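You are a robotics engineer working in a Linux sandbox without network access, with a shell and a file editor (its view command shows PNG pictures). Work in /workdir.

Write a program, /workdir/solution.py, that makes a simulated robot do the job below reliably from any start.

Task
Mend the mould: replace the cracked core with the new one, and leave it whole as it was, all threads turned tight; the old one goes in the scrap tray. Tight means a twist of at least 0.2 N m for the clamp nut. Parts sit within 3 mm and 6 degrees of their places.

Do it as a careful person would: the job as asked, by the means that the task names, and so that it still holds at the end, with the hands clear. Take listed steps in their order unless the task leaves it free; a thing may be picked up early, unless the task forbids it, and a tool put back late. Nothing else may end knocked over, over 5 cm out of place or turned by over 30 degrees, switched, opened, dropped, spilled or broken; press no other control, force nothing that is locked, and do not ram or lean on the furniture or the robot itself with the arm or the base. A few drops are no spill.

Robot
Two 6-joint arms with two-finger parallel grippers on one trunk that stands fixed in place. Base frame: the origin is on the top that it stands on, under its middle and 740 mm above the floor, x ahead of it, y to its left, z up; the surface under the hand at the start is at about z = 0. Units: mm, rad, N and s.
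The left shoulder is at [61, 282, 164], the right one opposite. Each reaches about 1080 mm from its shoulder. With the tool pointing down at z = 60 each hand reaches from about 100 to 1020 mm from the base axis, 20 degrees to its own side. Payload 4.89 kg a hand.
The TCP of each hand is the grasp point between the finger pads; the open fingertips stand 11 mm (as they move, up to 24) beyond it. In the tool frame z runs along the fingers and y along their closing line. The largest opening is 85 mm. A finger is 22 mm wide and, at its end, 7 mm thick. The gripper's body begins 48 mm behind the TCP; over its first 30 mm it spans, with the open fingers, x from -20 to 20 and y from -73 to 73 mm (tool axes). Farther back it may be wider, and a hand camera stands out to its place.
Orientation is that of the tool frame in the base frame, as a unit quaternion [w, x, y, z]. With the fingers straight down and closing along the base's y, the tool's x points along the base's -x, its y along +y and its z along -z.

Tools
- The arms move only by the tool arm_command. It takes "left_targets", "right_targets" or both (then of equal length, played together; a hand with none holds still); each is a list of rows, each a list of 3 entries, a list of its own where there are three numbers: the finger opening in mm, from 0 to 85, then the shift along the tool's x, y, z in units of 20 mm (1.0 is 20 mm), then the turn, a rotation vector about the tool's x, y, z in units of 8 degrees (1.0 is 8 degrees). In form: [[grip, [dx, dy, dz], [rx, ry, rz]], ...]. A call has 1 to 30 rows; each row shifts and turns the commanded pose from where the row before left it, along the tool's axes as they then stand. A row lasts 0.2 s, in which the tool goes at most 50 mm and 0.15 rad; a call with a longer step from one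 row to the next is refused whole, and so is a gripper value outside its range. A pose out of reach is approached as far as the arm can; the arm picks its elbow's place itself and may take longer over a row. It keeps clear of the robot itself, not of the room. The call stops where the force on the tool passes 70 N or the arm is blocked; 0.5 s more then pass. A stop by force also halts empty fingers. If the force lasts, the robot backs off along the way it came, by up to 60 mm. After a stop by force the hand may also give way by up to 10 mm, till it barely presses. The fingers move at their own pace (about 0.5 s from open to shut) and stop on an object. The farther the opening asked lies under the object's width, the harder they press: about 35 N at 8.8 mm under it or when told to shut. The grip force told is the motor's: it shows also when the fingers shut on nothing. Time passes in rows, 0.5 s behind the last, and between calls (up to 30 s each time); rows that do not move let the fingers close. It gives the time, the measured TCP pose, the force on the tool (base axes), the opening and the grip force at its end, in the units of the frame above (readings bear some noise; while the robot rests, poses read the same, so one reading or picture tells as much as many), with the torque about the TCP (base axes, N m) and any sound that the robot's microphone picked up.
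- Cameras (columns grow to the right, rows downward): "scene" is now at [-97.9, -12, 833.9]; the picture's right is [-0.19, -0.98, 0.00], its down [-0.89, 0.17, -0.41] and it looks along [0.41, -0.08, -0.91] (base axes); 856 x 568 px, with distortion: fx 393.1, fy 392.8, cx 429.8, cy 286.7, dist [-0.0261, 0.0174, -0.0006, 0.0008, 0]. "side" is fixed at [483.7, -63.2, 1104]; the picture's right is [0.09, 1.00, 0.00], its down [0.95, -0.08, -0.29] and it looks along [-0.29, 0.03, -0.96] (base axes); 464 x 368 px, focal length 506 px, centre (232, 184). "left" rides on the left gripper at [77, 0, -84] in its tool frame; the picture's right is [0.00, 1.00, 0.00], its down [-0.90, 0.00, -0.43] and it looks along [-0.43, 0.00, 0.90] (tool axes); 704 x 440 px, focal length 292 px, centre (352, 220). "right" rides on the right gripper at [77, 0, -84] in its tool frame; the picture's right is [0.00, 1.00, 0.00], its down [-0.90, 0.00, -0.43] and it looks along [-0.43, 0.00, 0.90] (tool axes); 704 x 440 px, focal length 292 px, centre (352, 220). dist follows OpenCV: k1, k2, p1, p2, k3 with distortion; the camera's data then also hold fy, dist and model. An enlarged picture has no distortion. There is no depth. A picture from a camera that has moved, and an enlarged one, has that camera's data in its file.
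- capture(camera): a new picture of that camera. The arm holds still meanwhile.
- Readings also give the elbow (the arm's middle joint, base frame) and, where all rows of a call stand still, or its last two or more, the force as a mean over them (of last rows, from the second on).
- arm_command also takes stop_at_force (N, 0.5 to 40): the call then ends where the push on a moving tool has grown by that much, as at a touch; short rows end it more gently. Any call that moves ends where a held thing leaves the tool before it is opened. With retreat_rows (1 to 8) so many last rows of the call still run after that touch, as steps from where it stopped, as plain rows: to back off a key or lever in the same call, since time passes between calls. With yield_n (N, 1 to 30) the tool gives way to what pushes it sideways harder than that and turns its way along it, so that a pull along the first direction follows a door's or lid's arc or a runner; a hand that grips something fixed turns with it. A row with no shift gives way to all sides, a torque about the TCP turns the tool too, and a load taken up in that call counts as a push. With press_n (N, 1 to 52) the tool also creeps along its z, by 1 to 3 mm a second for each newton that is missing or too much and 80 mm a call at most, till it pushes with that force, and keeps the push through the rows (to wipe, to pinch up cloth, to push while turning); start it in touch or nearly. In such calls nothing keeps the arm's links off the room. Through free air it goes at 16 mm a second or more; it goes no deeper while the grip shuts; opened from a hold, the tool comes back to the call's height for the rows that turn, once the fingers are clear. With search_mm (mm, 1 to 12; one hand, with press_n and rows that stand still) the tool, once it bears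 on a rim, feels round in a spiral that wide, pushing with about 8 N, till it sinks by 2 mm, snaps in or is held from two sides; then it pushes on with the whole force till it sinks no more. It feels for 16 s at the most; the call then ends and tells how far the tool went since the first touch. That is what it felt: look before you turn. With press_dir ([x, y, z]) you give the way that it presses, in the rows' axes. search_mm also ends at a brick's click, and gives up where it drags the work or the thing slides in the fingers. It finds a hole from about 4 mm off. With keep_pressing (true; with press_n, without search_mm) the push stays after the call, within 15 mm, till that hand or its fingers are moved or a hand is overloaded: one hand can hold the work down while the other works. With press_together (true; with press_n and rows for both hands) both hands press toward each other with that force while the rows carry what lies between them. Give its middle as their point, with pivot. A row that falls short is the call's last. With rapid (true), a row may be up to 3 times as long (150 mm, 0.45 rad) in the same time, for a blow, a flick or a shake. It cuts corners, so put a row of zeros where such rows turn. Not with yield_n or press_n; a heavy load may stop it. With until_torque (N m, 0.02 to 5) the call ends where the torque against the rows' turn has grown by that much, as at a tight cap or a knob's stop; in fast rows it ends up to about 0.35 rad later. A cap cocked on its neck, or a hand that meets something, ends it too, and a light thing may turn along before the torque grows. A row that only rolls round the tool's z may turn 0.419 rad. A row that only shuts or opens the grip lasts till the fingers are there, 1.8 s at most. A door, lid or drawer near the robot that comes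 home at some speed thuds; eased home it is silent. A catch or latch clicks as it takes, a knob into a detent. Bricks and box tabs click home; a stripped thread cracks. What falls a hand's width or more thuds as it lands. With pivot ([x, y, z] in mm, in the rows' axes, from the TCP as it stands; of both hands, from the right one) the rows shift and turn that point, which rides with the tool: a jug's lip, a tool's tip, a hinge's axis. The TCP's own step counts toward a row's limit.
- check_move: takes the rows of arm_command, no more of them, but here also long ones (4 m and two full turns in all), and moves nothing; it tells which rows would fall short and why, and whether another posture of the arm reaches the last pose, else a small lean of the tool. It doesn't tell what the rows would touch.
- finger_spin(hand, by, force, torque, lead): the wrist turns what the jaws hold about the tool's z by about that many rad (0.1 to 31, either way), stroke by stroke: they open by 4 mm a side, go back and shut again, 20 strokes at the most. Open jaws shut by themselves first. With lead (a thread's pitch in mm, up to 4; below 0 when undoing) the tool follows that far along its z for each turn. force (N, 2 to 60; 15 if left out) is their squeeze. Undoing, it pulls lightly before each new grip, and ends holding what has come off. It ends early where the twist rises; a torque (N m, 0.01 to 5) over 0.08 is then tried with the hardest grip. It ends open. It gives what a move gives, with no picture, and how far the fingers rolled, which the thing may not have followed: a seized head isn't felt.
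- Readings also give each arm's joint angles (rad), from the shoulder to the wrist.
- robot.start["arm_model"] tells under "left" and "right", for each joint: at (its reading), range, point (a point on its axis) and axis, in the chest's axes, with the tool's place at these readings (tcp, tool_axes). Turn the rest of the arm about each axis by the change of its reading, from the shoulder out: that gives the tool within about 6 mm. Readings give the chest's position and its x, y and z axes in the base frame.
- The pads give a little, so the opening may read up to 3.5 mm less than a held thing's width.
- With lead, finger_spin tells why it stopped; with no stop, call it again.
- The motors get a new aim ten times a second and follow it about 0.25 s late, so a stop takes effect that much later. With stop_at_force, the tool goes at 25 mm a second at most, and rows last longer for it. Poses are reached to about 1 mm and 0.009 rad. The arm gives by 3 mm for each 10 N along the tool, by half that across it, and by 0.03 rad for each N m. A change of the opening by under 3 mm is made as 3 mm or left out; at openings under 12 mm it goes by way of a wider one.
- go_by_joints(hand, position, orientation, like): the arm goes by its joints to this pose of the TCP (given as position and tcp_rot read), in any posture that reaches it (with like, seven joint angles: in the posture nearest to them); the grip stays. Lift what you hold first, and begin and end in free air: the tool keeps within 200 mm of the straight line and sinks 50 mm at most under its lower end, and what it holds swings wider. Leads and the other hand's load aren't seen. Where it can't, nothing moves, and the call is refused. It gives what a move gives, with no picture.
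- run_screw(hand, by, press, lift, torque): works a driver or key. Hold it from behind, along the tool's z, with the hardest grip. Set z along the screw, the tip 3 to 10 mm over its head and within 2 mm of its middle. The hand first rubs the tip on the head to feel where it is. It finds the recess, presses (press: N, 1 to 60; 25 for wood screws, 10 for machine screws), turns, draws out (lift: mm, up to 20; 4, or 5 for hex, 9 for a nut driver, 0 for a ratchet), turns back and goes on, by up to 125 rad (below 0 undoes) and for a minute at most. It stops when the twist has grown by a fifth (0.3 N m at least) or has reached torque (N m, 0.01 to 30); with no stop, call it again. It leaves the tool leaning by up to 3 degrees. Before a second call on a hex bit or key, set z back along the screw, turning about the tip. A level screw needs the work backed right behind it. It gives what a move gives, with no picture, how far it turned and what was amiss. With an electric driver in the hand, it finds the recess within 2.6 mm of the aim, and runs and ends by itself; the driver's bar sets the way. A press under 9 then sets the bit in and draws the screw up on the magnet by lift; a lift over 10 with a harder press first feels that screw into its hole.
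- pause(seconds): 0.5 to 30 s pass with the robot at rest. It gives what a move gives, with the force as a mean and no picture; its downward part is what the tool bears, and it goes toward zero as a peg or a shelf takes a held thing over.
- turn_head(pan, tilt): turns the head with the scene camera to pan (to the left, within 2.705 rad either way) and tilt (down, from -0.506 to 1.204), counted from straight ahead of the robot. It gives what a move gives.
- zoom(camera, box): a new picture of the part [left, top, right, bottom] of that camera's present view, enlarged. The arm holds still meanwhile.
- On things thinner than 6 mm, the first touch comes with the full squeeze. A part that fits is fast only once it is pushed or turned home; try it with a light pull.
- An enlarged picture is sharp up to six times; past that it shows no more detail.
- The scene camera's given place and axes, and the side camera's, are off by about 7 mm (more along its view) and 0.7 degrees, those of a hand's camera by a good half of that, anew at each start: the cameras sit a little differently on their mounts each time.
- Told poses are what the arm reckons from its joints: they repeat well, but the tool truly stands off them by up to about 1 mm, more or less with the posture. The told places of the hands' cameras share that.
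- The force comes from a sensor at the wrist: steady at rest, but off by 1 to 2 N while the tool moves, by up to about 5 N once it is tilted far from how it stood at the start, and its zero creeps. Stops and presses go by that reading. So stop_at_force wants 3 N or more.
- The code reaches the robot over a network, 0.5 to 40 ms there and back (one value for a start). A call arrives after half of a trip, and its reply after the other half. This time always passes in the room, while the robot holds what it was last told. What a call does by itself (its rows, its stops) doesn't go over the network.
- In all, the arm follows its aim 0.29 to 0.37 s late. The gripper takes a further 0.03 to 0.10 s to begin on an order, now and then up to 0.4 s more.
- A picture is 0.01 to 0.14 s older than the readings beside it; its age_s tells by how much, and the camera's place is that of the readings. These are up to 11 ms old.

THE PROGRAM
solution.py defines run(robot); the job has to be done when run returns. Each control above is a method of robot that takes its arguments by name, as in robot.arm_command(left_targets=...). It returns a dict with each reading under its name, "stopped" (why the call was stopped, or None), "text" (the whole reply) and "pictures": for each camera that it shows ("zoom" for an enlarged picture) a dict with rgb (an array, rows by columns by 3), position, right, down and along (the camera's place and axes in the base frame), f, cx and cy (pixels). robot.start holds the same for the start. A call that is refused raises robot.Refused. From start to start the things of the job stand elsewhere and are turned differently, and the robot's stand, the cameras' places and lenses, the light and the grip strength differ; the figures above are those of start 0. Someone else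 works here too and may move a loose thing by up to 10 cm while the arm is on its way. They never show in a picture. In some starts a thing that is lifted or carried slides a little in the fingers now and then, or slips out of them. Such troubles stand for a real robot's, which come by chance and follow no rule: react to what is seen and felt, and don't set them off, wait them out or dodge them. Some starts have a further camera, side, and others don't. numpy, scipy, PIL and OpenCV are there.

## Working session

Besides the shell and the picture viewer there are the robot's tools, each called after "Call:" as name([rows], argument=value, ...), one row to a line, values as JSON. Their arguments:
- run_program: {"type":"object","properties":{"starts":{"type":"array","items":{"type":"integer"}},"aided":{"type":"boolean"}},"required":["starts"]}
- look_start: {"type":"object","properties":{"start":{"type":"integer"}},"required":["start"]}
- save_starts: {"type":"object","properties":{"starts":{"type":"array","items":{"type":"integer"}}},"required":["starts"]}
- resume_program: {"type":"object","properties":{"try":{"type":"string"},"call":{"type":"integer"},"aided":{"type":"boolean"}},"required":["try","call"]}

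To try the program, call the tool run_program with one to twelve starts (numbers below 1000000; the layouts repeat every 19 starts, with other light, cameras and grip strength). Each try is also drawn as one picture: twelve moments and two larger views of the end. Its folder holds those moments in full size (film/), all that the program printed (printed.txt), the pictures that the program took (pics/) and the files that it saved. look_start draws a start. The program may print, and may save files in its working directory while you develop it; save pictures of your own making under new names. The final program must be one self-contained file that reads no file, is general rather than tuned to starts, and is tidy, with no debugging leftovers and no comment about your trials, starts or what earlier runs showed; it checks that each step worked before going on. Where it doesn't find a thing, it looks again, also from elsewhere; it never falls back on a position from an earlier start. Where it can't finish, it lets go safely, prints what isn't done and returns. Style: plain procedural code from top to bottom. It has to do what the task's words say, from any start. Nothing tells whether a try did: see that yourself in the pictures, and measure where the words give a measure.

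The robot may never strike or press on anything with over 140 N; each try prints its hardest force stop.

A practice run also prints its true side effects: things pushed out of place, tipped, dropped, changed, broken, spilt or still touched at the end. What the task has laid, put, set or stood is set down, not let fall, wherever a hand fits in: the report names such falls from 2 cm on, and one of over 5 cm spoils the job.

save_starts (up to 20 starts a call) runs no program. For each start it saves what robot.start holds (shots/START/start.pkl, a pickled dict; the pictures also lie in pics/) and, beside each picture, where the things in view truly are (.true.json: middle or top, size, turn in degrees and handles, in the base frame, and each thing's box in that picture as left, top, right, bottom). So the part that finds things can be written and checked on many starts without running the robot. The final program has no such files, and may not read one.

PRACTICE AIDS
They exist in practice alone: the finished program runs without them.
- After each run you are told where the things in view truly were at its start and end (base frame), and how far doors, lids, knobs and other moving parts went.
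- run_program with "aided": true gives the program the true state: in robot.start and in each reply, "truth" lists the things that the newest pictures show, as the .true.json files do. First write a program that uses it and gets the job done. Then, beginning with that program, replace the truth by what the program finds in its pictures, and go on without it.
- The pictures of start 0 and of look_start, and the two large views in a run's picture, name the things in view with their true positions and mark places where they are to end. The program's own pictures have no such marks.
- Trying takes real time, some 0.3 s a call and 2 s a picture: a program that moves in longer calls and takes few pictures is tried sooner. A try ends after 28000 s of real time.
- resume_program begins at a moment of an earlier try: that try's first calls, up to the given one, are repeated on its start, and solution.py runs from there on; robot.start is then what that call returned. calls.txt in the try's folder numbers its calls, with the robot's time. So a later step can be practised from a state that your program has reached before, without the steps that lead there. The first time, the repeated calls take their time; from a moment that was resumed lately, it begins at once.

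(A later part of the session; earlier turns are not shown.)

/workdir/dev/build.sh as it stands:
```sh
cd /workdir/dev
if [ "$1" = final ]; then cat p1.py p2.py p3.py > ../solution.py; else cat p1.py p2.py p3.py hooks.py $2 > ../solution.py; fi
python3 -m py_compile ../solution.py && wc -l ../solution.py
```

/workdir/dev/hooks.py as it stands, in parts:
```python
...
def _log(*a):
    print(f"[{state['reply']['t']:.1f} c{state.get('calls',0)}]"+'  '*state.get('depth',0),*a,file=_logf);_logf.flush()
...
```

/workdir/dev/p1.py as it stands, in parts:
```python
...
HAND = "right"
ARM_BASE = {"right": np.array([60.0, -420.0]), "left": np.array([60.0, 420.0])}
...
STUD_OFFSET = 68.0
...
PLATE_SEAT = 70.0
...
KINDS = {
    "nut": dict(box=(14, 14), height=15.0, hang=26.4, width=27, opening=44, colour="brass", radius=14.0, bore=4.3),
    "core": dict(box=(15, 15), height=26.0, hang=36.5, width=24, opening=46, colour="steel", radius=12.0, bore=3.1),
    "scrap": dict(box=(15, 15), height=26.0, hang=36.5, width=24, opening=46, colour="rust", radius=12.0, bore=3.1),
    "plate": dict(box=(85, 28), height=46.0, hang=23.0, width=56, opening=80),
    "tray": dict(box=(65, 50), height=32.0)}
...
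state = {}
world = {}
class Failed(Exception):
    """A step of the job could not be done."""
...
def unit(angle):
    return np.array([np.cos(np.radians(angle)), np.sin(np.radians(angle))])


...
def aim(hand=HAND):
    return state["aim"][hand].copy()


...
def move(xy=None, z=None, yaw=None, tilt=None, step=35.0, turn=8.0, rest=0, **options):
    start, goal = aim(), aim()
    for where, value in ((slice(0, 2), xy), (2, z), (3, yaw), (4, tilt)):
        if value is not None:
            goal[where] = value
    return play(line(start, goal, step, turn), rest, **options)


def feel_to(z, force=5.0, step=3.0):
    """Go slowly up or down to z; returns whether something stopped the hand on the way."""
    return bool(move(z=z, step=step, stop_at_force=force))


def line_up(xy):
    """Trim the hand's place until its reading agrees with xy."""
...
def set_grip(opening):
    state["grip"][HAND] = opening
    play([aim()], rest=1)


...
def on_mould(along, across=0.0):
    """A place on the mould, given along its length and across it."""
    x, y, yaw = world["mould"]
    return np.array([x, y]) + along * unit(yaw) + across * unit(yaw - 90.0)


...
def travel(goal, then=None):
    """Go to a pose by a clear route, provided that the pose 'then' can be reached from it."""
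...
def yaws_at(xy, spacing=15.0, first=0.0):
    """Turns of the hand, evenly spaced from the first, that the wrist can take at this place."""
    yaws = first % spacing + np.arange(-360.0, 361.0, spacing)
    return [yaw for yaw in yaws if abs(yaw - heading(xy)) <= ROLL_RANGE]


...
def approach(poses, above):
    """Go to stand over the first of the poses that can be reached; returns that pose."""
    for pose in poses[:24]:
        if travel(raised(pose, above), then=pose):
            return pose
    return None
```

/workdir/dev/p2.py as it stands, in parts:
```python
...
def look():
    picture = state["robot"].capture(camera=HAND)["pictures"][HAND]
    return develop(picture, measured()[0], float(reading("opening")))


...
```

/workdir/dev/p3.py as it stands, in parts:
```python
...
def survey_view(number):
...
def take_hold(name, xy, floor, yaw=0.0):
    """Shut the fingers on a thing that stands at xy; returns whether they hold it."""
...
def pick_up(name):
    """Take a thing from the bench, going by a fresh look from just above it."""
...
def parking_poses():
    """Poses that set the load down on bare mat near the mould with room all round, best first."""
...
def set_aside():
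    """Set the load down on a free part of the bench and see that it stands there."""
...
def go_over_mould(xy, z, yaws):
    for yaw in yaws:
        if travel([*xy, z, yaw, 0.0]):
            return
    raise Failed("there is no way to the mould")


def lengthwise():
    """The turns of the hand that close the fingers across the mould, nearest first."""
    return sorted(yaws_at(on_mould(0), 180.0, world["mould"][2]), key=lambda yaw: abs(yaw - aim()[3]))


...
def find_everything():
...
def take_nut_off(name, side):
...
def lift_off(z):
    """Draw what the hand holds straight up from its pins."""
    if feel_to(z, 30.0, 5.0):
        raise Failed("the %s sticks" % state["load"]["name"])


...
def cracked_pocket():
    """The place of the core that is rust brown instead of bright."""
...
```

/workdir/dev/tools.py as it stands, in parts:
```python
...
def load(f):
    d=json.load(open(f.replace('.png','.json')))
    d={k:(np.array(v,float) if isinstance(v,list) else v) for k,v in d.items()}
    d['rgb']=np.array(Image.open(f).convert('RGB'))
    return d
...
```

```bash
cd /workdir/runs; cat 018_start0/log.txt | cut -c1-220; echo; sed -n '/cracked_pocket/,$p' 018_start6/log.txt | cut -c1-200 | head -40
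```

```text
[4.6 c3] PIC d001_survey_view new cor[175, 134, 13] cavity [275, 50, 83] clamp n[275, 118, 114] clamp n[275, -18, 114] scrap t[370, -290, 16]
[15.4 c7] PIC d002_survey_view new cor[175, 134, 13] cavity [275, 50, 83] clamp n[275, 118, 114] clamp n[275, -18, 114]
[18.9 c10] PIC d003_survey_view new cor[175, 134, 13] cavity [275, 50, 83] clamp n[275, 118, 114] clamp n[275, -18, 114]
[18.9 c10] > find_leaflet
[18.9 c10] < find_leaflet [392.   71.5  -1.5]
[26.5 c13] PIC d004_find_everything new cor[175, 134, 13] cavity [275, 50, 83] clamp n[275, 118, 114] clamp n[275, -18, 114] scrap t[370, -290, 16]
[29.1 c16] PIC d005_find_everything new cor[175, 134, 13] cavity [275, 50, 83] clamp n[275, 118, 114] clamp n[275, -18, 114] scrap t[370, -290, 16]
[31.8 c19] PIC d006_find_everything new cor[175, 134, 13] cavity [275, 50, 83] clamp n[275, 118, 114] clamp n[275, -18, 114] scrap t[370, -290, 16]
[34.4 c22] PIC d007_find_everything new cor[175, 134, 13] cavity [275, 50, 83] clamp n[275, 118, 114] clamp n[275, -18, 114] scrap t[370, -290, 16]
[34.4 c22] > calibrate
[34.4 c22] < calibrate (0.35, array([ 1.5,  1.3, -9. ]), array([ 0.1, -0.7, -0.3]), array([275.8,  50.4,  89.9]))
[34.4 c22] > find_leaflet
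[34.4 c22] < find_leaflet [390.5  63.   -0.2]
[34.4 c22] spot scrap tray True {'xy': array([ 368. , -285.8]), 'yaw': np.float64(90.0), 'floor': 0.0}
[34.4 c22] spot new core True {'xy': array([174.4, 135.5]), 'yaw': np.float64(0.0), 'floor': 0.0}
[34.4 c22] > remove_nut first nut -1
[53.4 c26]   cmd {'stop_at_force': 6.0} m [ 275.6  -17.6  131.9 -120.3    0.1] F [0.3, 0.4, 0.4] Tz 0.0 o 44.4 
[117.2 c50]   cmd {'stop_at_force': 4.0} m [275.8 -17.8 140.9 211.6   0.1] F [-0.4, 0.0, -0.3] Tz -0.02 o 27.1 stopped in row 4 (right hand): the force on the tool changed by as much as 
[129.6 c55]   cmd {'stop_at_force': 4.0} m [275.5 -17.7 143.5 211.5   0. ] F [0.2, 0.5, -1.0] Tz 0.01 o 26.9 
[129.6 c55]   > take_hold first nut [275.6 -17.6] 118.5
[130.7 c56]   < take_hold (True, array([ 0.2,  0. , 25. ]), 26.9, 34.4)
[132.5 c57]   cmd {'stop_at_force': 30.0} m [275.3 -18.  161.5 211.5   0. ] F [0.6, 1.0, -1.3] Tz 0.0 o 26.9 
[132.5 c57]   > set_aside
[132.5 c57]     > approach 28.0
[138.8 c59]     < approach [ 280.  -119.8   25.    90.     0. ]
[141.4 c60]     cmd {'stop_at_force': 4.0} m [ 280.5 -119.7   30.8   90.2    0. ] F [0.5, 0.9, 0.9] Tz 0.0 o 26.9 stopped in row 11 (right hand): the force on the tool changed by as much as
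[144.7 c63]     PIC d008_set_aside new cor[175, 134, 13] cavity [275, 50, 83] clamp n[275, 118, 114] clamp n[280, -119, 8] scrap t[370, -290, 16]
[144.7 c63]     spot first nut True {'xy': array([ 280.5, -119. ]), 'yaw': np.float64(0.0), 'floor': 0.0}
[144.7 c63] > remove_nut second nut 1
[157.8 c69]   cmd {'stop_at_force': 6.0} m [ 275.9  118.2  132.5 -110.2    0.2] F [0.4, 0.5, 0.9] Tz 0.02 o 43.9 
[221.6 c93]   cmd {'stop_at_force': 4.0} m [275.5 118.2 141.4 221.5  -0. ] F [-0.6, 0.7, -0.3] Tz 0.03 o 27.1 stopped in row 4 (right hand): the force on the tool changed by as much as 
[234.1 c98]   cmd {'stop_at_force': 4.0} m [275.8 118.  144.3 221.5   0. ] F [0.0, 0.8, -0.6] Tz 0.0 o 27.1 
[234.1 c98]   > take_hold second nut [276.  118.4] 118.5
[235.1 c99]   < take_hold (True, array([ 0.4, -0. , 25.7]), 27.1, 34.5)
[237.0 c100]   cmd {'stop_at_force': 30.0} m [276.  118.1 162.2 221.5   0. ] F [0.1, 0.7, -0.7] Tz 0.01 o 27.1 
[237.0 c100]   > set_aside
[237.0 c100]     > approach 28.0
[238.9 c102]       cmd {} m [277.8 192.9 162.5 196.    0.1] F [0.3, 0.5, -0.3] Tz -0.01 o 0.0 stopped in row 5 (right hand): the held thing left the tool; the commanded 
[238.9 c102]     ! approach Dropped 
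[238.9 c102]   ! set_aside Dropped 
[238.9 c102]   > recover
[240.0 c103]     > search second nut
[241.5 c106]       PIC d009_search new cor[175, 134, 13] cavity [275, 50, 83] clamp n[729, 1130, -726]T90 clamp n[280, -119, 8]
[241.5 c106]       spot second nut False 
[244.1 c109]       PIC d010_search new cor[175, 134, 13] cavity [275, 50, 83] clamp n[549, 1479, -726]T90 clamp n[280, -119, 8]
[244.1 c109]       spot second nut False 
[246.8 c112]       PIC d011_search new cor[175, 134, 13] cavity [275, 50, 83] clamp n[509, 1557, -726]T90 clamp n[280, -119, 8]
[246.8 c112]       spot second nut False 
[249.4 c115]       PIC d012_search new cor[175, 134, 13] cavity [275, 50, 83] clamp n[509, 1557, -726]T90 clamp n[280, -119, 8]
[249.4 c115]       spot second nut False 
[254.7 c118]       PIC d013_survey_view new cor[175, 134, 13] cavity [275, 50, 83] clamp n[509, 1557, -726]T90 clamp n[280, -119, 8] scrap t[370, -290, 16]
[254.7 c118]       spot second nut False 
[258.1 c121]       PIC d014_survey_view new cor[175, 134, 13] cavity [275, 50, 83] clamp n[509, 1557, -726]T90 clamp n[280, -119, 8]
[258.1 c121]       spot second nut False 
[260.8 c124]       PIC d015_survey_view new cor[175, 134, 13] cavity [275, 50, 83] clamp n[509, 1557, -726]T90 clamp n[280, -119, 8]
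[260.8 c124]       spot second nut False 
[264.2 c127]       PIC d016_survey_view new cor[175, 134, 13] cavity [275, 50, 83] clamp n[509, 1557, -726]T90 clamp n[280, -119, 8]
[264.2 c127]       spot second nut False 
[267.6 c130]       PIC d017_survey_view new cor[175, 134, 13] cavity [275, 50, 83] clamp n[509, 1557, -726]T90 clamp n[280, -119, 8] scrap t[370, -290, 16]
[267.6 c130]       spot second nut False 
[276.7 c134]       PIC d018_survey_view new cor[175, 134, 13] cavity [275, 50, 83] clamp n[509, 1557, -726]T90 clamp n[280, -119, 8] scrap t[370, -290, 16]
[276.7 c134]       spot second nut False 
[283.0 c137]       PIC d019_survey_view new cor[175, 134, 13] cavity [275, 50, 83] clamp n[509, 1557, -726]T90 clamp n[280, -119, 8] scrap t[370, -290, 16]
[283.0 c137]       spot second nut False 
[287.0 c140]       PIC d020_survey_view new cor[175, 134, 13] cavity [275, 50, 83] clamp n[509, 1557, -726]T90 clamp n[280, -119, 8]
[287.0 c140]       spot second nut False 
[292.1 c143]       PIC d021_survey_view new cor[175, 134, 13] cavity [275, 50, 83] clamp n[509, 1557, -726]T90 clamp n[280, -119, 8] scrap t[370, -290, 16]
[292.1 c143]       spot second nut False 
[298.4 c146]       PIC d022_survey_view new cor[175, 134, 13] cavity [275, 50, 83] clamp n[509, 1557, -726]T90 clamp n[280, -119, 8]
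[298.4 c146]       spot second nut False 
[298.4 c146]     ! search Failed the second nut is not to be found
[298.4 c146]   ! recover Failed the second nut is not to be found
[298.4 c146] ! remove_nut Failed the second nut is not to be found
[298.4 c146] > withdraw

[278.9 c120] > cracked_pocket
[284.3 c123]   PIC d011_view_of_mould new cor[351, -70, 13] cavity [160, 99, 13] clamp n[319, 300, 8] clamp n[220, -60, 8] cracked[325, 74, 73] scrap t[250, -215, 16]
[284.3 c123] < cracked_pocket [324.9  74.3]
[284.3 c123] > scrap_core [324.9  74.3]
[293.0 c127]   cmd {'stop_at_force': 6.0} m [325.4  74.9  96.9  89.7   0.1] F [-0.2, -0.1, 0.5] Tz 0.02 o 42.4 
[293.0 c127]   > take_hold cracked core [324.9  74.3] 60.0
[294.3 c128]   < take_hold (True, array([ 0.5,  0. , 37. ]), 24.4, 47.6)
[295.9 c129]   cmd {'stop_at_force': 30.0} m [325.3  74.6 119.3  89.7   0.1] F [-0.1, -0.6, 0.0] Tz -0.03 o 0.0 stopped in row 6 (right hand): the held thing left the tool; the commanded 
[295.9 c129]   > recover
[297.2 c130]     > search cracked core
[299.5 c133]       PIC d012_search new cor[351, -70, 13] cavity [160, 99, 13] clamp n[319, 300, 8] clamp n[220, -60, 8] cracked[325, 74, 73] scrap t[250, -215, 16]
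[299.5 c133]       spot cracked core False 
[302.2 c136]       PIC d013_search new cor[351, -70, 13] cavity [160, 99, 13] clamp n[319, 300, 8] clamp n[220, -60, 8] cracked[325, 74, 73] scrap t[250, -215, 16]
[302.2 c136]       spot cracked core False 
[305.8 c139]       PIC d014_search new cor[351, -70, 13] cavity [160, 99, 13] clamp n[319, 300, 8] clamp n[220, -60, 8] cracked[325, 74, 73] scrap t[250, -215, 16]
[305.8 c139]       spot cracked core False 
[310.4 c142]       PIC d015_search new cor[351, -70, 13] cavity [160, 99, 13] clamp n[319, 300, 8] clamp n[220, -60, 8] cracked[325, 74, 73] scrap t[250, -215, 16]
[310.4 c142]       spot cracked core False 
[315.7 c145]       PIC d016_survey_view new cor[351, -70, 13] cavity [160, 99, 13] clamp n[319, 300, 8] clamp n[220, -60, 8] cracked[325, 74, 73] scrap t[250, -215, 16]
[315.7 c145]       spot cracked core False 
[319.2 c148]       PIC d017_survey_view new cor[351, -70, 13] cavity [160, 99, 13] clamp n[319, 300, 8] clamp n[220, -60, 8] cracked[325, 74, 73]
[319.2 c148]       spot cracked core False 
[322.0 c151]       PIC d018_survey_view new cor[351, -70, 13] cavity [160, 99, 13] clamp n[319, 300, 8] clamp n[220, -60, 8] cracked[325, 74, 73]
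[322.0 c151]       spot cracked core False 
[325.4 c154]       PIC d019_survey_view new cor[351, -70, 13] cavity [160, 99, 13] clamp n[319, 300, 8] clamp n[220, -60, 8] cracked[325, 74, 73]
[325.4 c154]       spot cracked core False 
[328.9 c157]       PIC d020_survey_view new cor[351, -70, 13] cavity [160, 99, 13] clamp n[319, 300, 8] clamp n[220, -60, 8] cracked[325, 74, 73] scrap t[250, -215, 16]
[328.9 c157]       spot cracked core False 
[338.0 c161]       PIC d021_survey_view new cor[351, -70, 13] cavity [160, 99, 13] clamp n[319, 300, 8] clamp n[220, -60, 8] scrap t[250, -215, 16]
[338.0 c161]       spot cracked core False 
[344.3 c164]       PIC d022_survey_view new cor[351, -70, 13] cavity [160, 99, 13] clamp n[319, 300, 8] clamp n[220, -60, 8] cracked[325, 74, 73] scrap t[250, -215, 16]
[344.3 c164]       spot cracked core False 
[348.5 c167]       PIC d023_survey_view new cor[351, -70, 13] cavity [160, 99, 13] clamp n[319, 300, 8] clamp n[220, -60, 8] cracked[325, 74, 73]
[348.5 c167]       spot cracked core False 
[353.6 c170]       PIC d024_survey_view new cor[351, -70, 13] cavity [160, 99, 13] clamp n[319, 300, 8] clamp n[220, -60, 8] cracked[325, 74, 73] scrap t[250, -215, 16]
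[353.6 c170]       spot cracked core False 
[360.0 c173]       PIC d025_survey_view new cor[351, -70, 13] cavity [160, 99, 13] clamp n[319, 300, 8] clamp n[220, -60, 8] cracked[325, 74, 73]
[360.0 c173]       spot cracked core False 
[360.0 c173]     ! search Failed the cracked core is not to be found
[360.0 c173]   ! recover Failed the cracked core is not to be found
```

View /workdir/runs/018_start0/film.png

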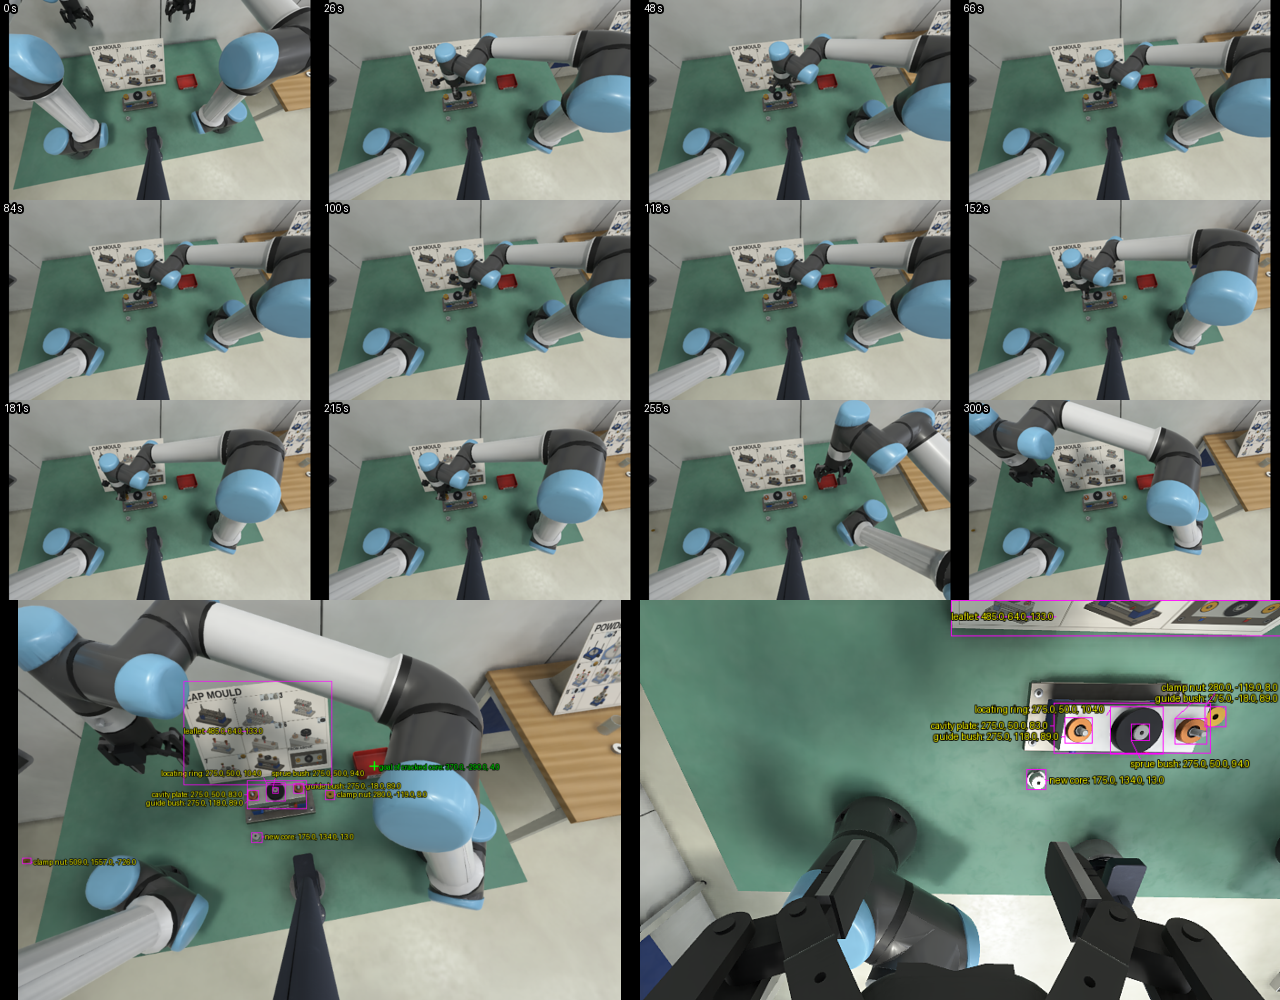

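```bash
cd /workdir/runs; python3 - <<'E'
import json,cv2,numpy as np
d=json.load(open('018_start0/d009_search.json'))
for t in d['truth']:
    if t['name'] in('clamp nut','new core'):print(t)
import glob
def crop(f,x,y,r=60):
    im=cv2.imread(f);return cv2.resize(im[max(0,y-r):y+r,x-r:x+r],(400,400),interpolation=cv2.INTER_CUBIC)
R='015_start1/'
a=[crop(R+'d021_held_clampnut_lifted.png',348,270,70),crop(R+'d055_hover_clampnut.png',348,245,70),crop(R+'d045_held_newcore_lifted.png',348,270,70),
crop(R+'d043_hover_newcore.png',348,235,70),crop(R+'d035_cores.png',348,200,170),crop(R+'d049_hover_cavityplate.png',348,220,200)]
cv2.imwrite('/tmp/m.png',np.vstack([np.hstack(a[:3]),np.hstack(a[3:])]))
E
grep -h "stop_at_force': 4.0\|stop_at_force': 8.0\|stop_at_force': 14.0\|search_mm\|sits\|take_hold (" 018_start15/log.txt | cut -c1-150; ls /workdir/*.png /tmp/*.png | head -40
```

```text
{'name': 'new core', 'centre': [175.0, 134.0, 13.0], 'size': [30.0, 30.0, 26.0], 'yaw': -77.0, 'tilt': 0, 'foot_top_z': [0.0, 26.0]}
{'name': 'clamp nut', 'centre': [729.0, 1130.0, -726.0], 'size': [28.0, 28.0, 15.0], 'yaw': 119.0, 'tilt': 90, 'foot_top_z': [-745.0, -707.0]}
{'name': 'clamp nut', 'centre': [280.0, -119.0, 8.0], 'size': [28.0, 28.0, 15.0], 'yaw': -46.0, 'tilt': 0, 'foot_top_z': [0.0, 15.0]}
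[123.8 c54]   cmd {'stop_at_force': 4.0} m [174.7  81.8 140.4 228.7  -0. ] F [-0.2, 0.6, 0.1] Tz 0.01 o 27.2 stopped in row 4 (right hand): the force 
[137.5 c59]   cmd {'stop_at_force': 4.0} m [175.   82.  142.7 228.7  -0.1] F [-0.1, 0.7, -1.0] Tz 0.0 o 27.2 
[138.6 c60]   < take_hold (True, array([ 0.1,  0. , 24.1]), 27.2, 39.8)
[150.1 c64]     cmd {'stop_at_force': 4.0} m [219.6 -20.   25.2  90.    0.2] F [0.4, 0.8, 1.3] Tz 0.01 o 27.2 stopped in row 12 (right hand): the forc
[233.0 c98]   cmd {'stop_at_force': 4.0} m [175.1 218.2 141.5 234.6  -0.1] F [0.1, 0.7, -1.0] Tz 0.01 o 26.8 stopped in row 5 (right hand): the force 
[245.8 c103]   cmd {'stop_at_force': 4.0} m [175.1 218.6 144.7 234.4  -0.1] F [0.0, 0.7, -0.9] Tz 0.0 o 26.8 
[246.9 c104]   < take_hold (True, array([-0.4,  0. , 26.1]), 26.8, 39.9)
[256.3 c108]     cmd {'stop_at_force': 4.0} m [279.8 280.7  27.3 180.3  -0.1] F [-0.3, 0.6, 0.9] Tz 0.04 o 26.8 stopped in row 12 (right hand): the fo
[271.6 c116]   < take_hold (True, array([ 0.3, -0. , 23.4]), 56.0, 39.5)
[283.3 c120]     cmd {'stop_at_force': 4.0} m [299.5 140.5  23.6  89.8  -0.2] F [0.2, 1.0, -9.6] Tz 0.02 o 56.0 stopped in row 13 (right hand): the fo
[301.4 c130]   < take_hold (True, array([ 0.5,  0. , 36.1]), 24.8, 39.3)
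[314.8 c136]       cmd {'stop_at_force': 4.0} m [ 271.3 -189.6   40.3   90.2   -0.1] F [0.3, 0.9, 0.4] Tz 0.02 o 24.8 stopped in row 17 (right hand): 
[330.8 c148]     < take_hold (True, array([-0.5,  0. , 35.6]), 24.0, 40.0)
[337.2 c151]       cmd {'stop_at_force': 8.0} m [175.2 123.7 132.9  89.7  -0.1] F [0.4, 1.3, -1.2] Tz 0.02 o 24.0 
[341.6 c152]       cmd {'stop_at_force': 8.0} m [174.8 123.9  95.7  89.7  -0.1] F [0.4, 1.1, 0.7] Tz 0.01 o 24.0 stopped in row 20 (right hand): the f
[349.4 c157]     sits 86.0 [-0.12, -0.06] True
[364.1 c166]     < take_hold (True, array([ 0.9,  0. , 23.8]), 56.0, 39.7)
[368.5 c169]       cmd {'stop_at_force': 14.0} m [175.  148.4 155.9 -89.9  -0.2] F [-0.3, 1.1, -10.2] Tz 0.01 o 56.0 
[378.6 c173]       cmd {'stop_at_force': 14.0} m [175.5 148.8  93.6 -89.9  -0. ] F [-0.4, 3.2, -10.2] Tz 0.04 o 56.0 stopped in row 29 (right hand): t
[386.6 c178]     sits 116.0 [0.44, -0.94] True
[386.6 c178]     sits 106.0 [0.06, -0.38] True
[386.6 c178]     sits 106.0 [-0.06, -0.56] True
[398.6 c186]     < take_hold (True, array([-0.1, -0. , 27.4]), 27.2, 39.4)
[408.8 c190]       cmd {'stop_at_force': 4.0} m [175.1  82.4 163.  228.9   0.1] F [0.1, 0.8, -0.6] Tz 0.02 o 27.2 
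[415.1 c194]       cmd {'stop_at_force': 4.0} m [175.1  82.  140.9 228.9   0. ] F [0.3, 0.7, 0.1] Tz 0.04 o 27.2 stopped in row 12 (right hand): the f
[498.0 c226]     sits 121.0 [0.5, 0.19] True
[509.5 c234]     < take_hold (True, array([ 0.3, -0. , 26.3]), 26.8, 39.6)
[517.0 c237]       cmd {'stop_at_force': 4.0} m [176.1 217.1 162.4 234.5   0.2] F [0.2, 0.8, -0.9] Tz 0.02 o 26.8 
[523.2 c241]       cmd {'stop_at_force': 4.0} m [175.  218.  139.7 234.5   0.2] F [-0.6, 1.0, 0.9] Tz 0.05 o 26.8 stopped in row 12 (right hand): the 
[609.9 c276]     sits 121.0 [0.25, 0.06] True
/tmp/l.png
/tmp/m.png
/tmp/m1.png
/tmp/m2.png
/tmp/m3.pngls: cannot access '/workdir/*.png': No such file or directory
```

View /tmp/m.png

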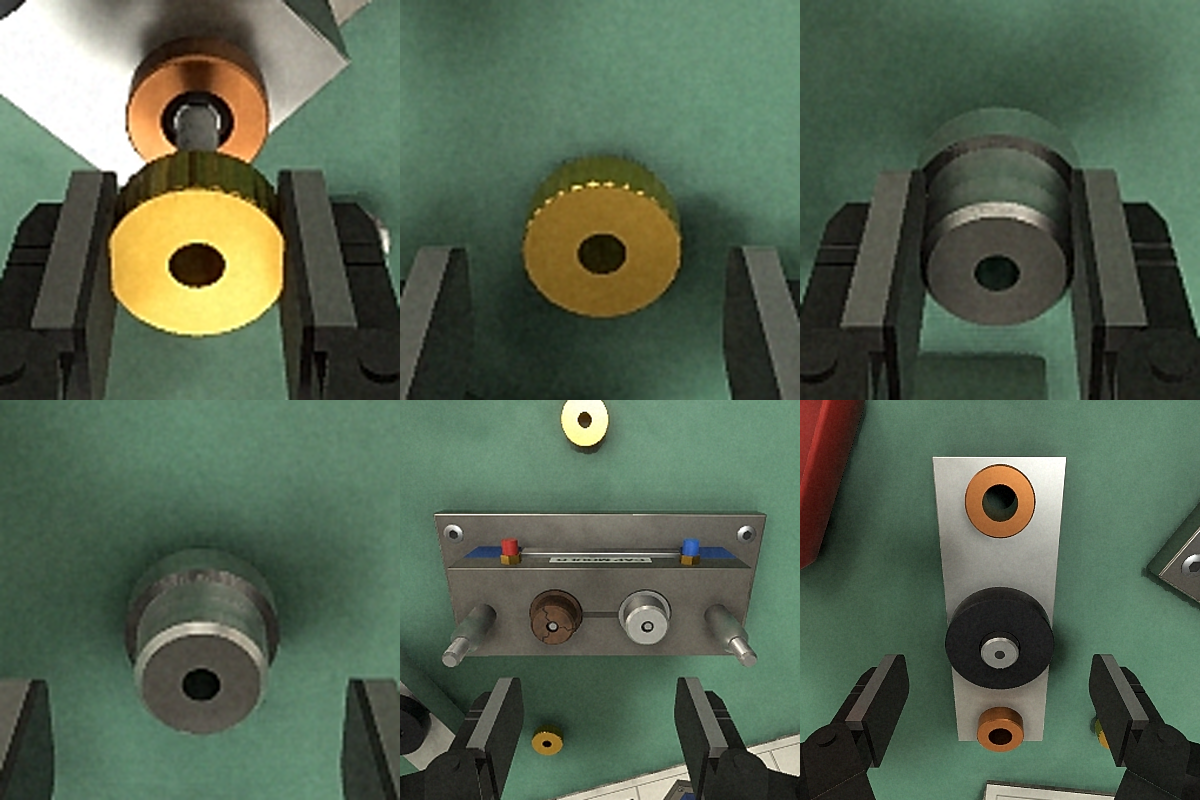

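```bash
cd /workdir/dev; cat > x1.py <<'E'

import random
def tnow(name):
    return [t for t in state['truth'] if t['name']==name]
def after_drop(name,tname,tag,others=()):
    state['load']=None
    set_grip(50 if name!='cavity plate' else 82)
    state['robot'].pause(seconds=2.0)
    here=aim()
    move(z=260.0);state['grip'][HAND]=85
    move(z=300.0,rest=2);look()
    c=[t for t in tnow(tname) if all(np.linalg.norm(np.array(t['centre'])-o)>6 for o in others)]
    if not c:
        for k in (0,1,2,7):
            survey_view(k);c=[t for t in tnow(tname) if all(np.linalg.norm(np.array(t['centre'])-o)>6 for o in others)]
            if c:break
    if not c:
        _log('RES',name,tag,'LOST');return None
    t=c[0];p=np.array(t['centre'])
    extra=''
    if name=='cavity plate':
        extra=[(u['name'][:6],[int(q) for q in np.array(u['centre'])-p],u['tilt']) for u in state['truth'] if u['name'] in('sprue bush','locating ring','guide bush')]
    _log('RES',name,tag,'moved',(p[:2]-here[:2]).round(),'z',p[2],'tilt',t['tilt'],extra)
    flat=t['foot_top_z'][0]<1.5 and p[2]>0 and (t['tilt']<3 or (t['tilt']>177 and 'nut' in name))
    if not flat and p[2]>0 and np.linalg.norm(p[:2]-ARM_BASE[HAND])>270:
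        for yaw in yaws_at(p[:2],90.0):
            if travel([*p[:2],max(p[2]+80,110.0),yaw,0.0]):look()
    if p[2]>0:world['things'][name]={'xy':p[:2].astype(float),'yaw':float(t['yaw']),'floor':max(0.0,t['foot_top_z'][0])}
    where[name]=p
    return flat
where={}
def nut_trial(name,side):
    load=state['load'];hang=load['foot'][2]
    yaw=90.0*-side
    mode=random.choice(['top','top','high','mid','low'])
    d=random.uniform(3,30) if mode=='top' else random.uniform(38,55)
    xy=on_mould(side*STUD_OFFSET)
    if not travel([*xy,126+hang,yaw,0.0]):
        _log('no way');travel([*xy,140+hang,yaw,0.0]);move(z=126+hang)
    move(xy=on_mould(side*(STUD_OFFSET+d)))
    if mode in('mid','low'):move(z=hang+(55 if mode=='mid' else 28),step=15.0,stop_at_force=10.0)
    oth=[where[n] for n in where if 'nut' in n and n!=name]+([np.array([*on_mould(STUD_OFFSET),114])] if 'second nut' not in where and name!='second nut' else [])
    return after_drop(name,'clamp nut',f'{mode} d={d:.0f}',oth)
def mend_mould(done):
    find_everything()
    random.seed(int(abs(state['mount'][0])*1e6))
    ok={}
    for name,side in (("first nut", -1), ("second nut", 1)):
        try:
            take_nut_off(name,side);lift_off(153.0)
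            ok[name]=nut_trial(name,side)
        except Dropped:
            oth=[where[n] for n in where if 'nut' in n and n!=name]+([np.array([*on_mould(STUD_OFFSET),114])] if name!='second nut' else [])
            ok[name]=after_drop(name,'clamp nut','REAL',oth)
    for k in range(3):
        for name,side in (("first nut", -1), ("second nut", 1)):
            if ok[name]:
                try:
                    pick_up(name);ok[name]=nut_trial(name,side) if state['load']['tilt']==0 else set_aside()
                except Dropped:
                    ok[name]=after_drop(name,'clamp nut','REAL',[where[n] for n in where if 'nut' in n and n!=name])
                except Failed as e:
                    _log('fail',e);ok[name]=False
    plate=KINDS['plate'];state["grip"][HAND] = plate["opening"]
    go_over_mould(on_mould(0), 155.0, lengthwise());line_up(on_mould(0))
    if feel_to(PLATE_SEAT + plate["hang"], 6.0, 5.0) or not take_hold("cavity plate", on_mould(0), PLATE_SEAT,world["mould"][2]):raise Failed('plate')
    try:
        lift_off(150.0);world['closed']=False
        mode=random.choice(['top','top','table130','table60','table60'])
        if mode=='top':
            d=random.uniform(0,75);move(xy=on_mould(0,-d));mode+=f' d={d:.0f}'
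        else:
            approach(parking_poses(),130.0 if mode=='table130' else 60.0)
        after_drop('cavity plate','cavity plate',mode)
    except Dropped:
        world['closed']=False;after_drop('cavity plate','cavity plate','REAL')
    if np.linalg.norm(where['cavity plate'][:2]-on_mould(0))<70:return
    for name,tn in(('cracked core','cracked core'),('new core','new core')):
      for k in range(3):
        try:
            if name=='cracked core' and k==0:
                xy=cracked_pocket();state["grip"][HAND] = 42
                go_over_mould(xy, 150.0, lengthwise());line_up(xy);feel_to(96.5,6.0,5.0);take_hold(name,xy,60.0);lift_off(128.0)
            else:
                pick_up(name)
                if state['load']['tilt']:set_aside();continue
                go_over_mould(xy,172.0,lengthwise());move(z=128.0,stop_at_force=10.0)
            d=random.uniform(2,60)*random.choice([-1,1]);move(xy=xy+d*unit(world['mould'][2]-90))
            if not after_drop(name,tn,f'top d={d:.0f}'):break
        except Dropped:
            if not after_drop(name,tn,'REAL'):break
def withdraw():pass
E
sh build.sh x x1.py
```

```text
1302 ../solution.py
```

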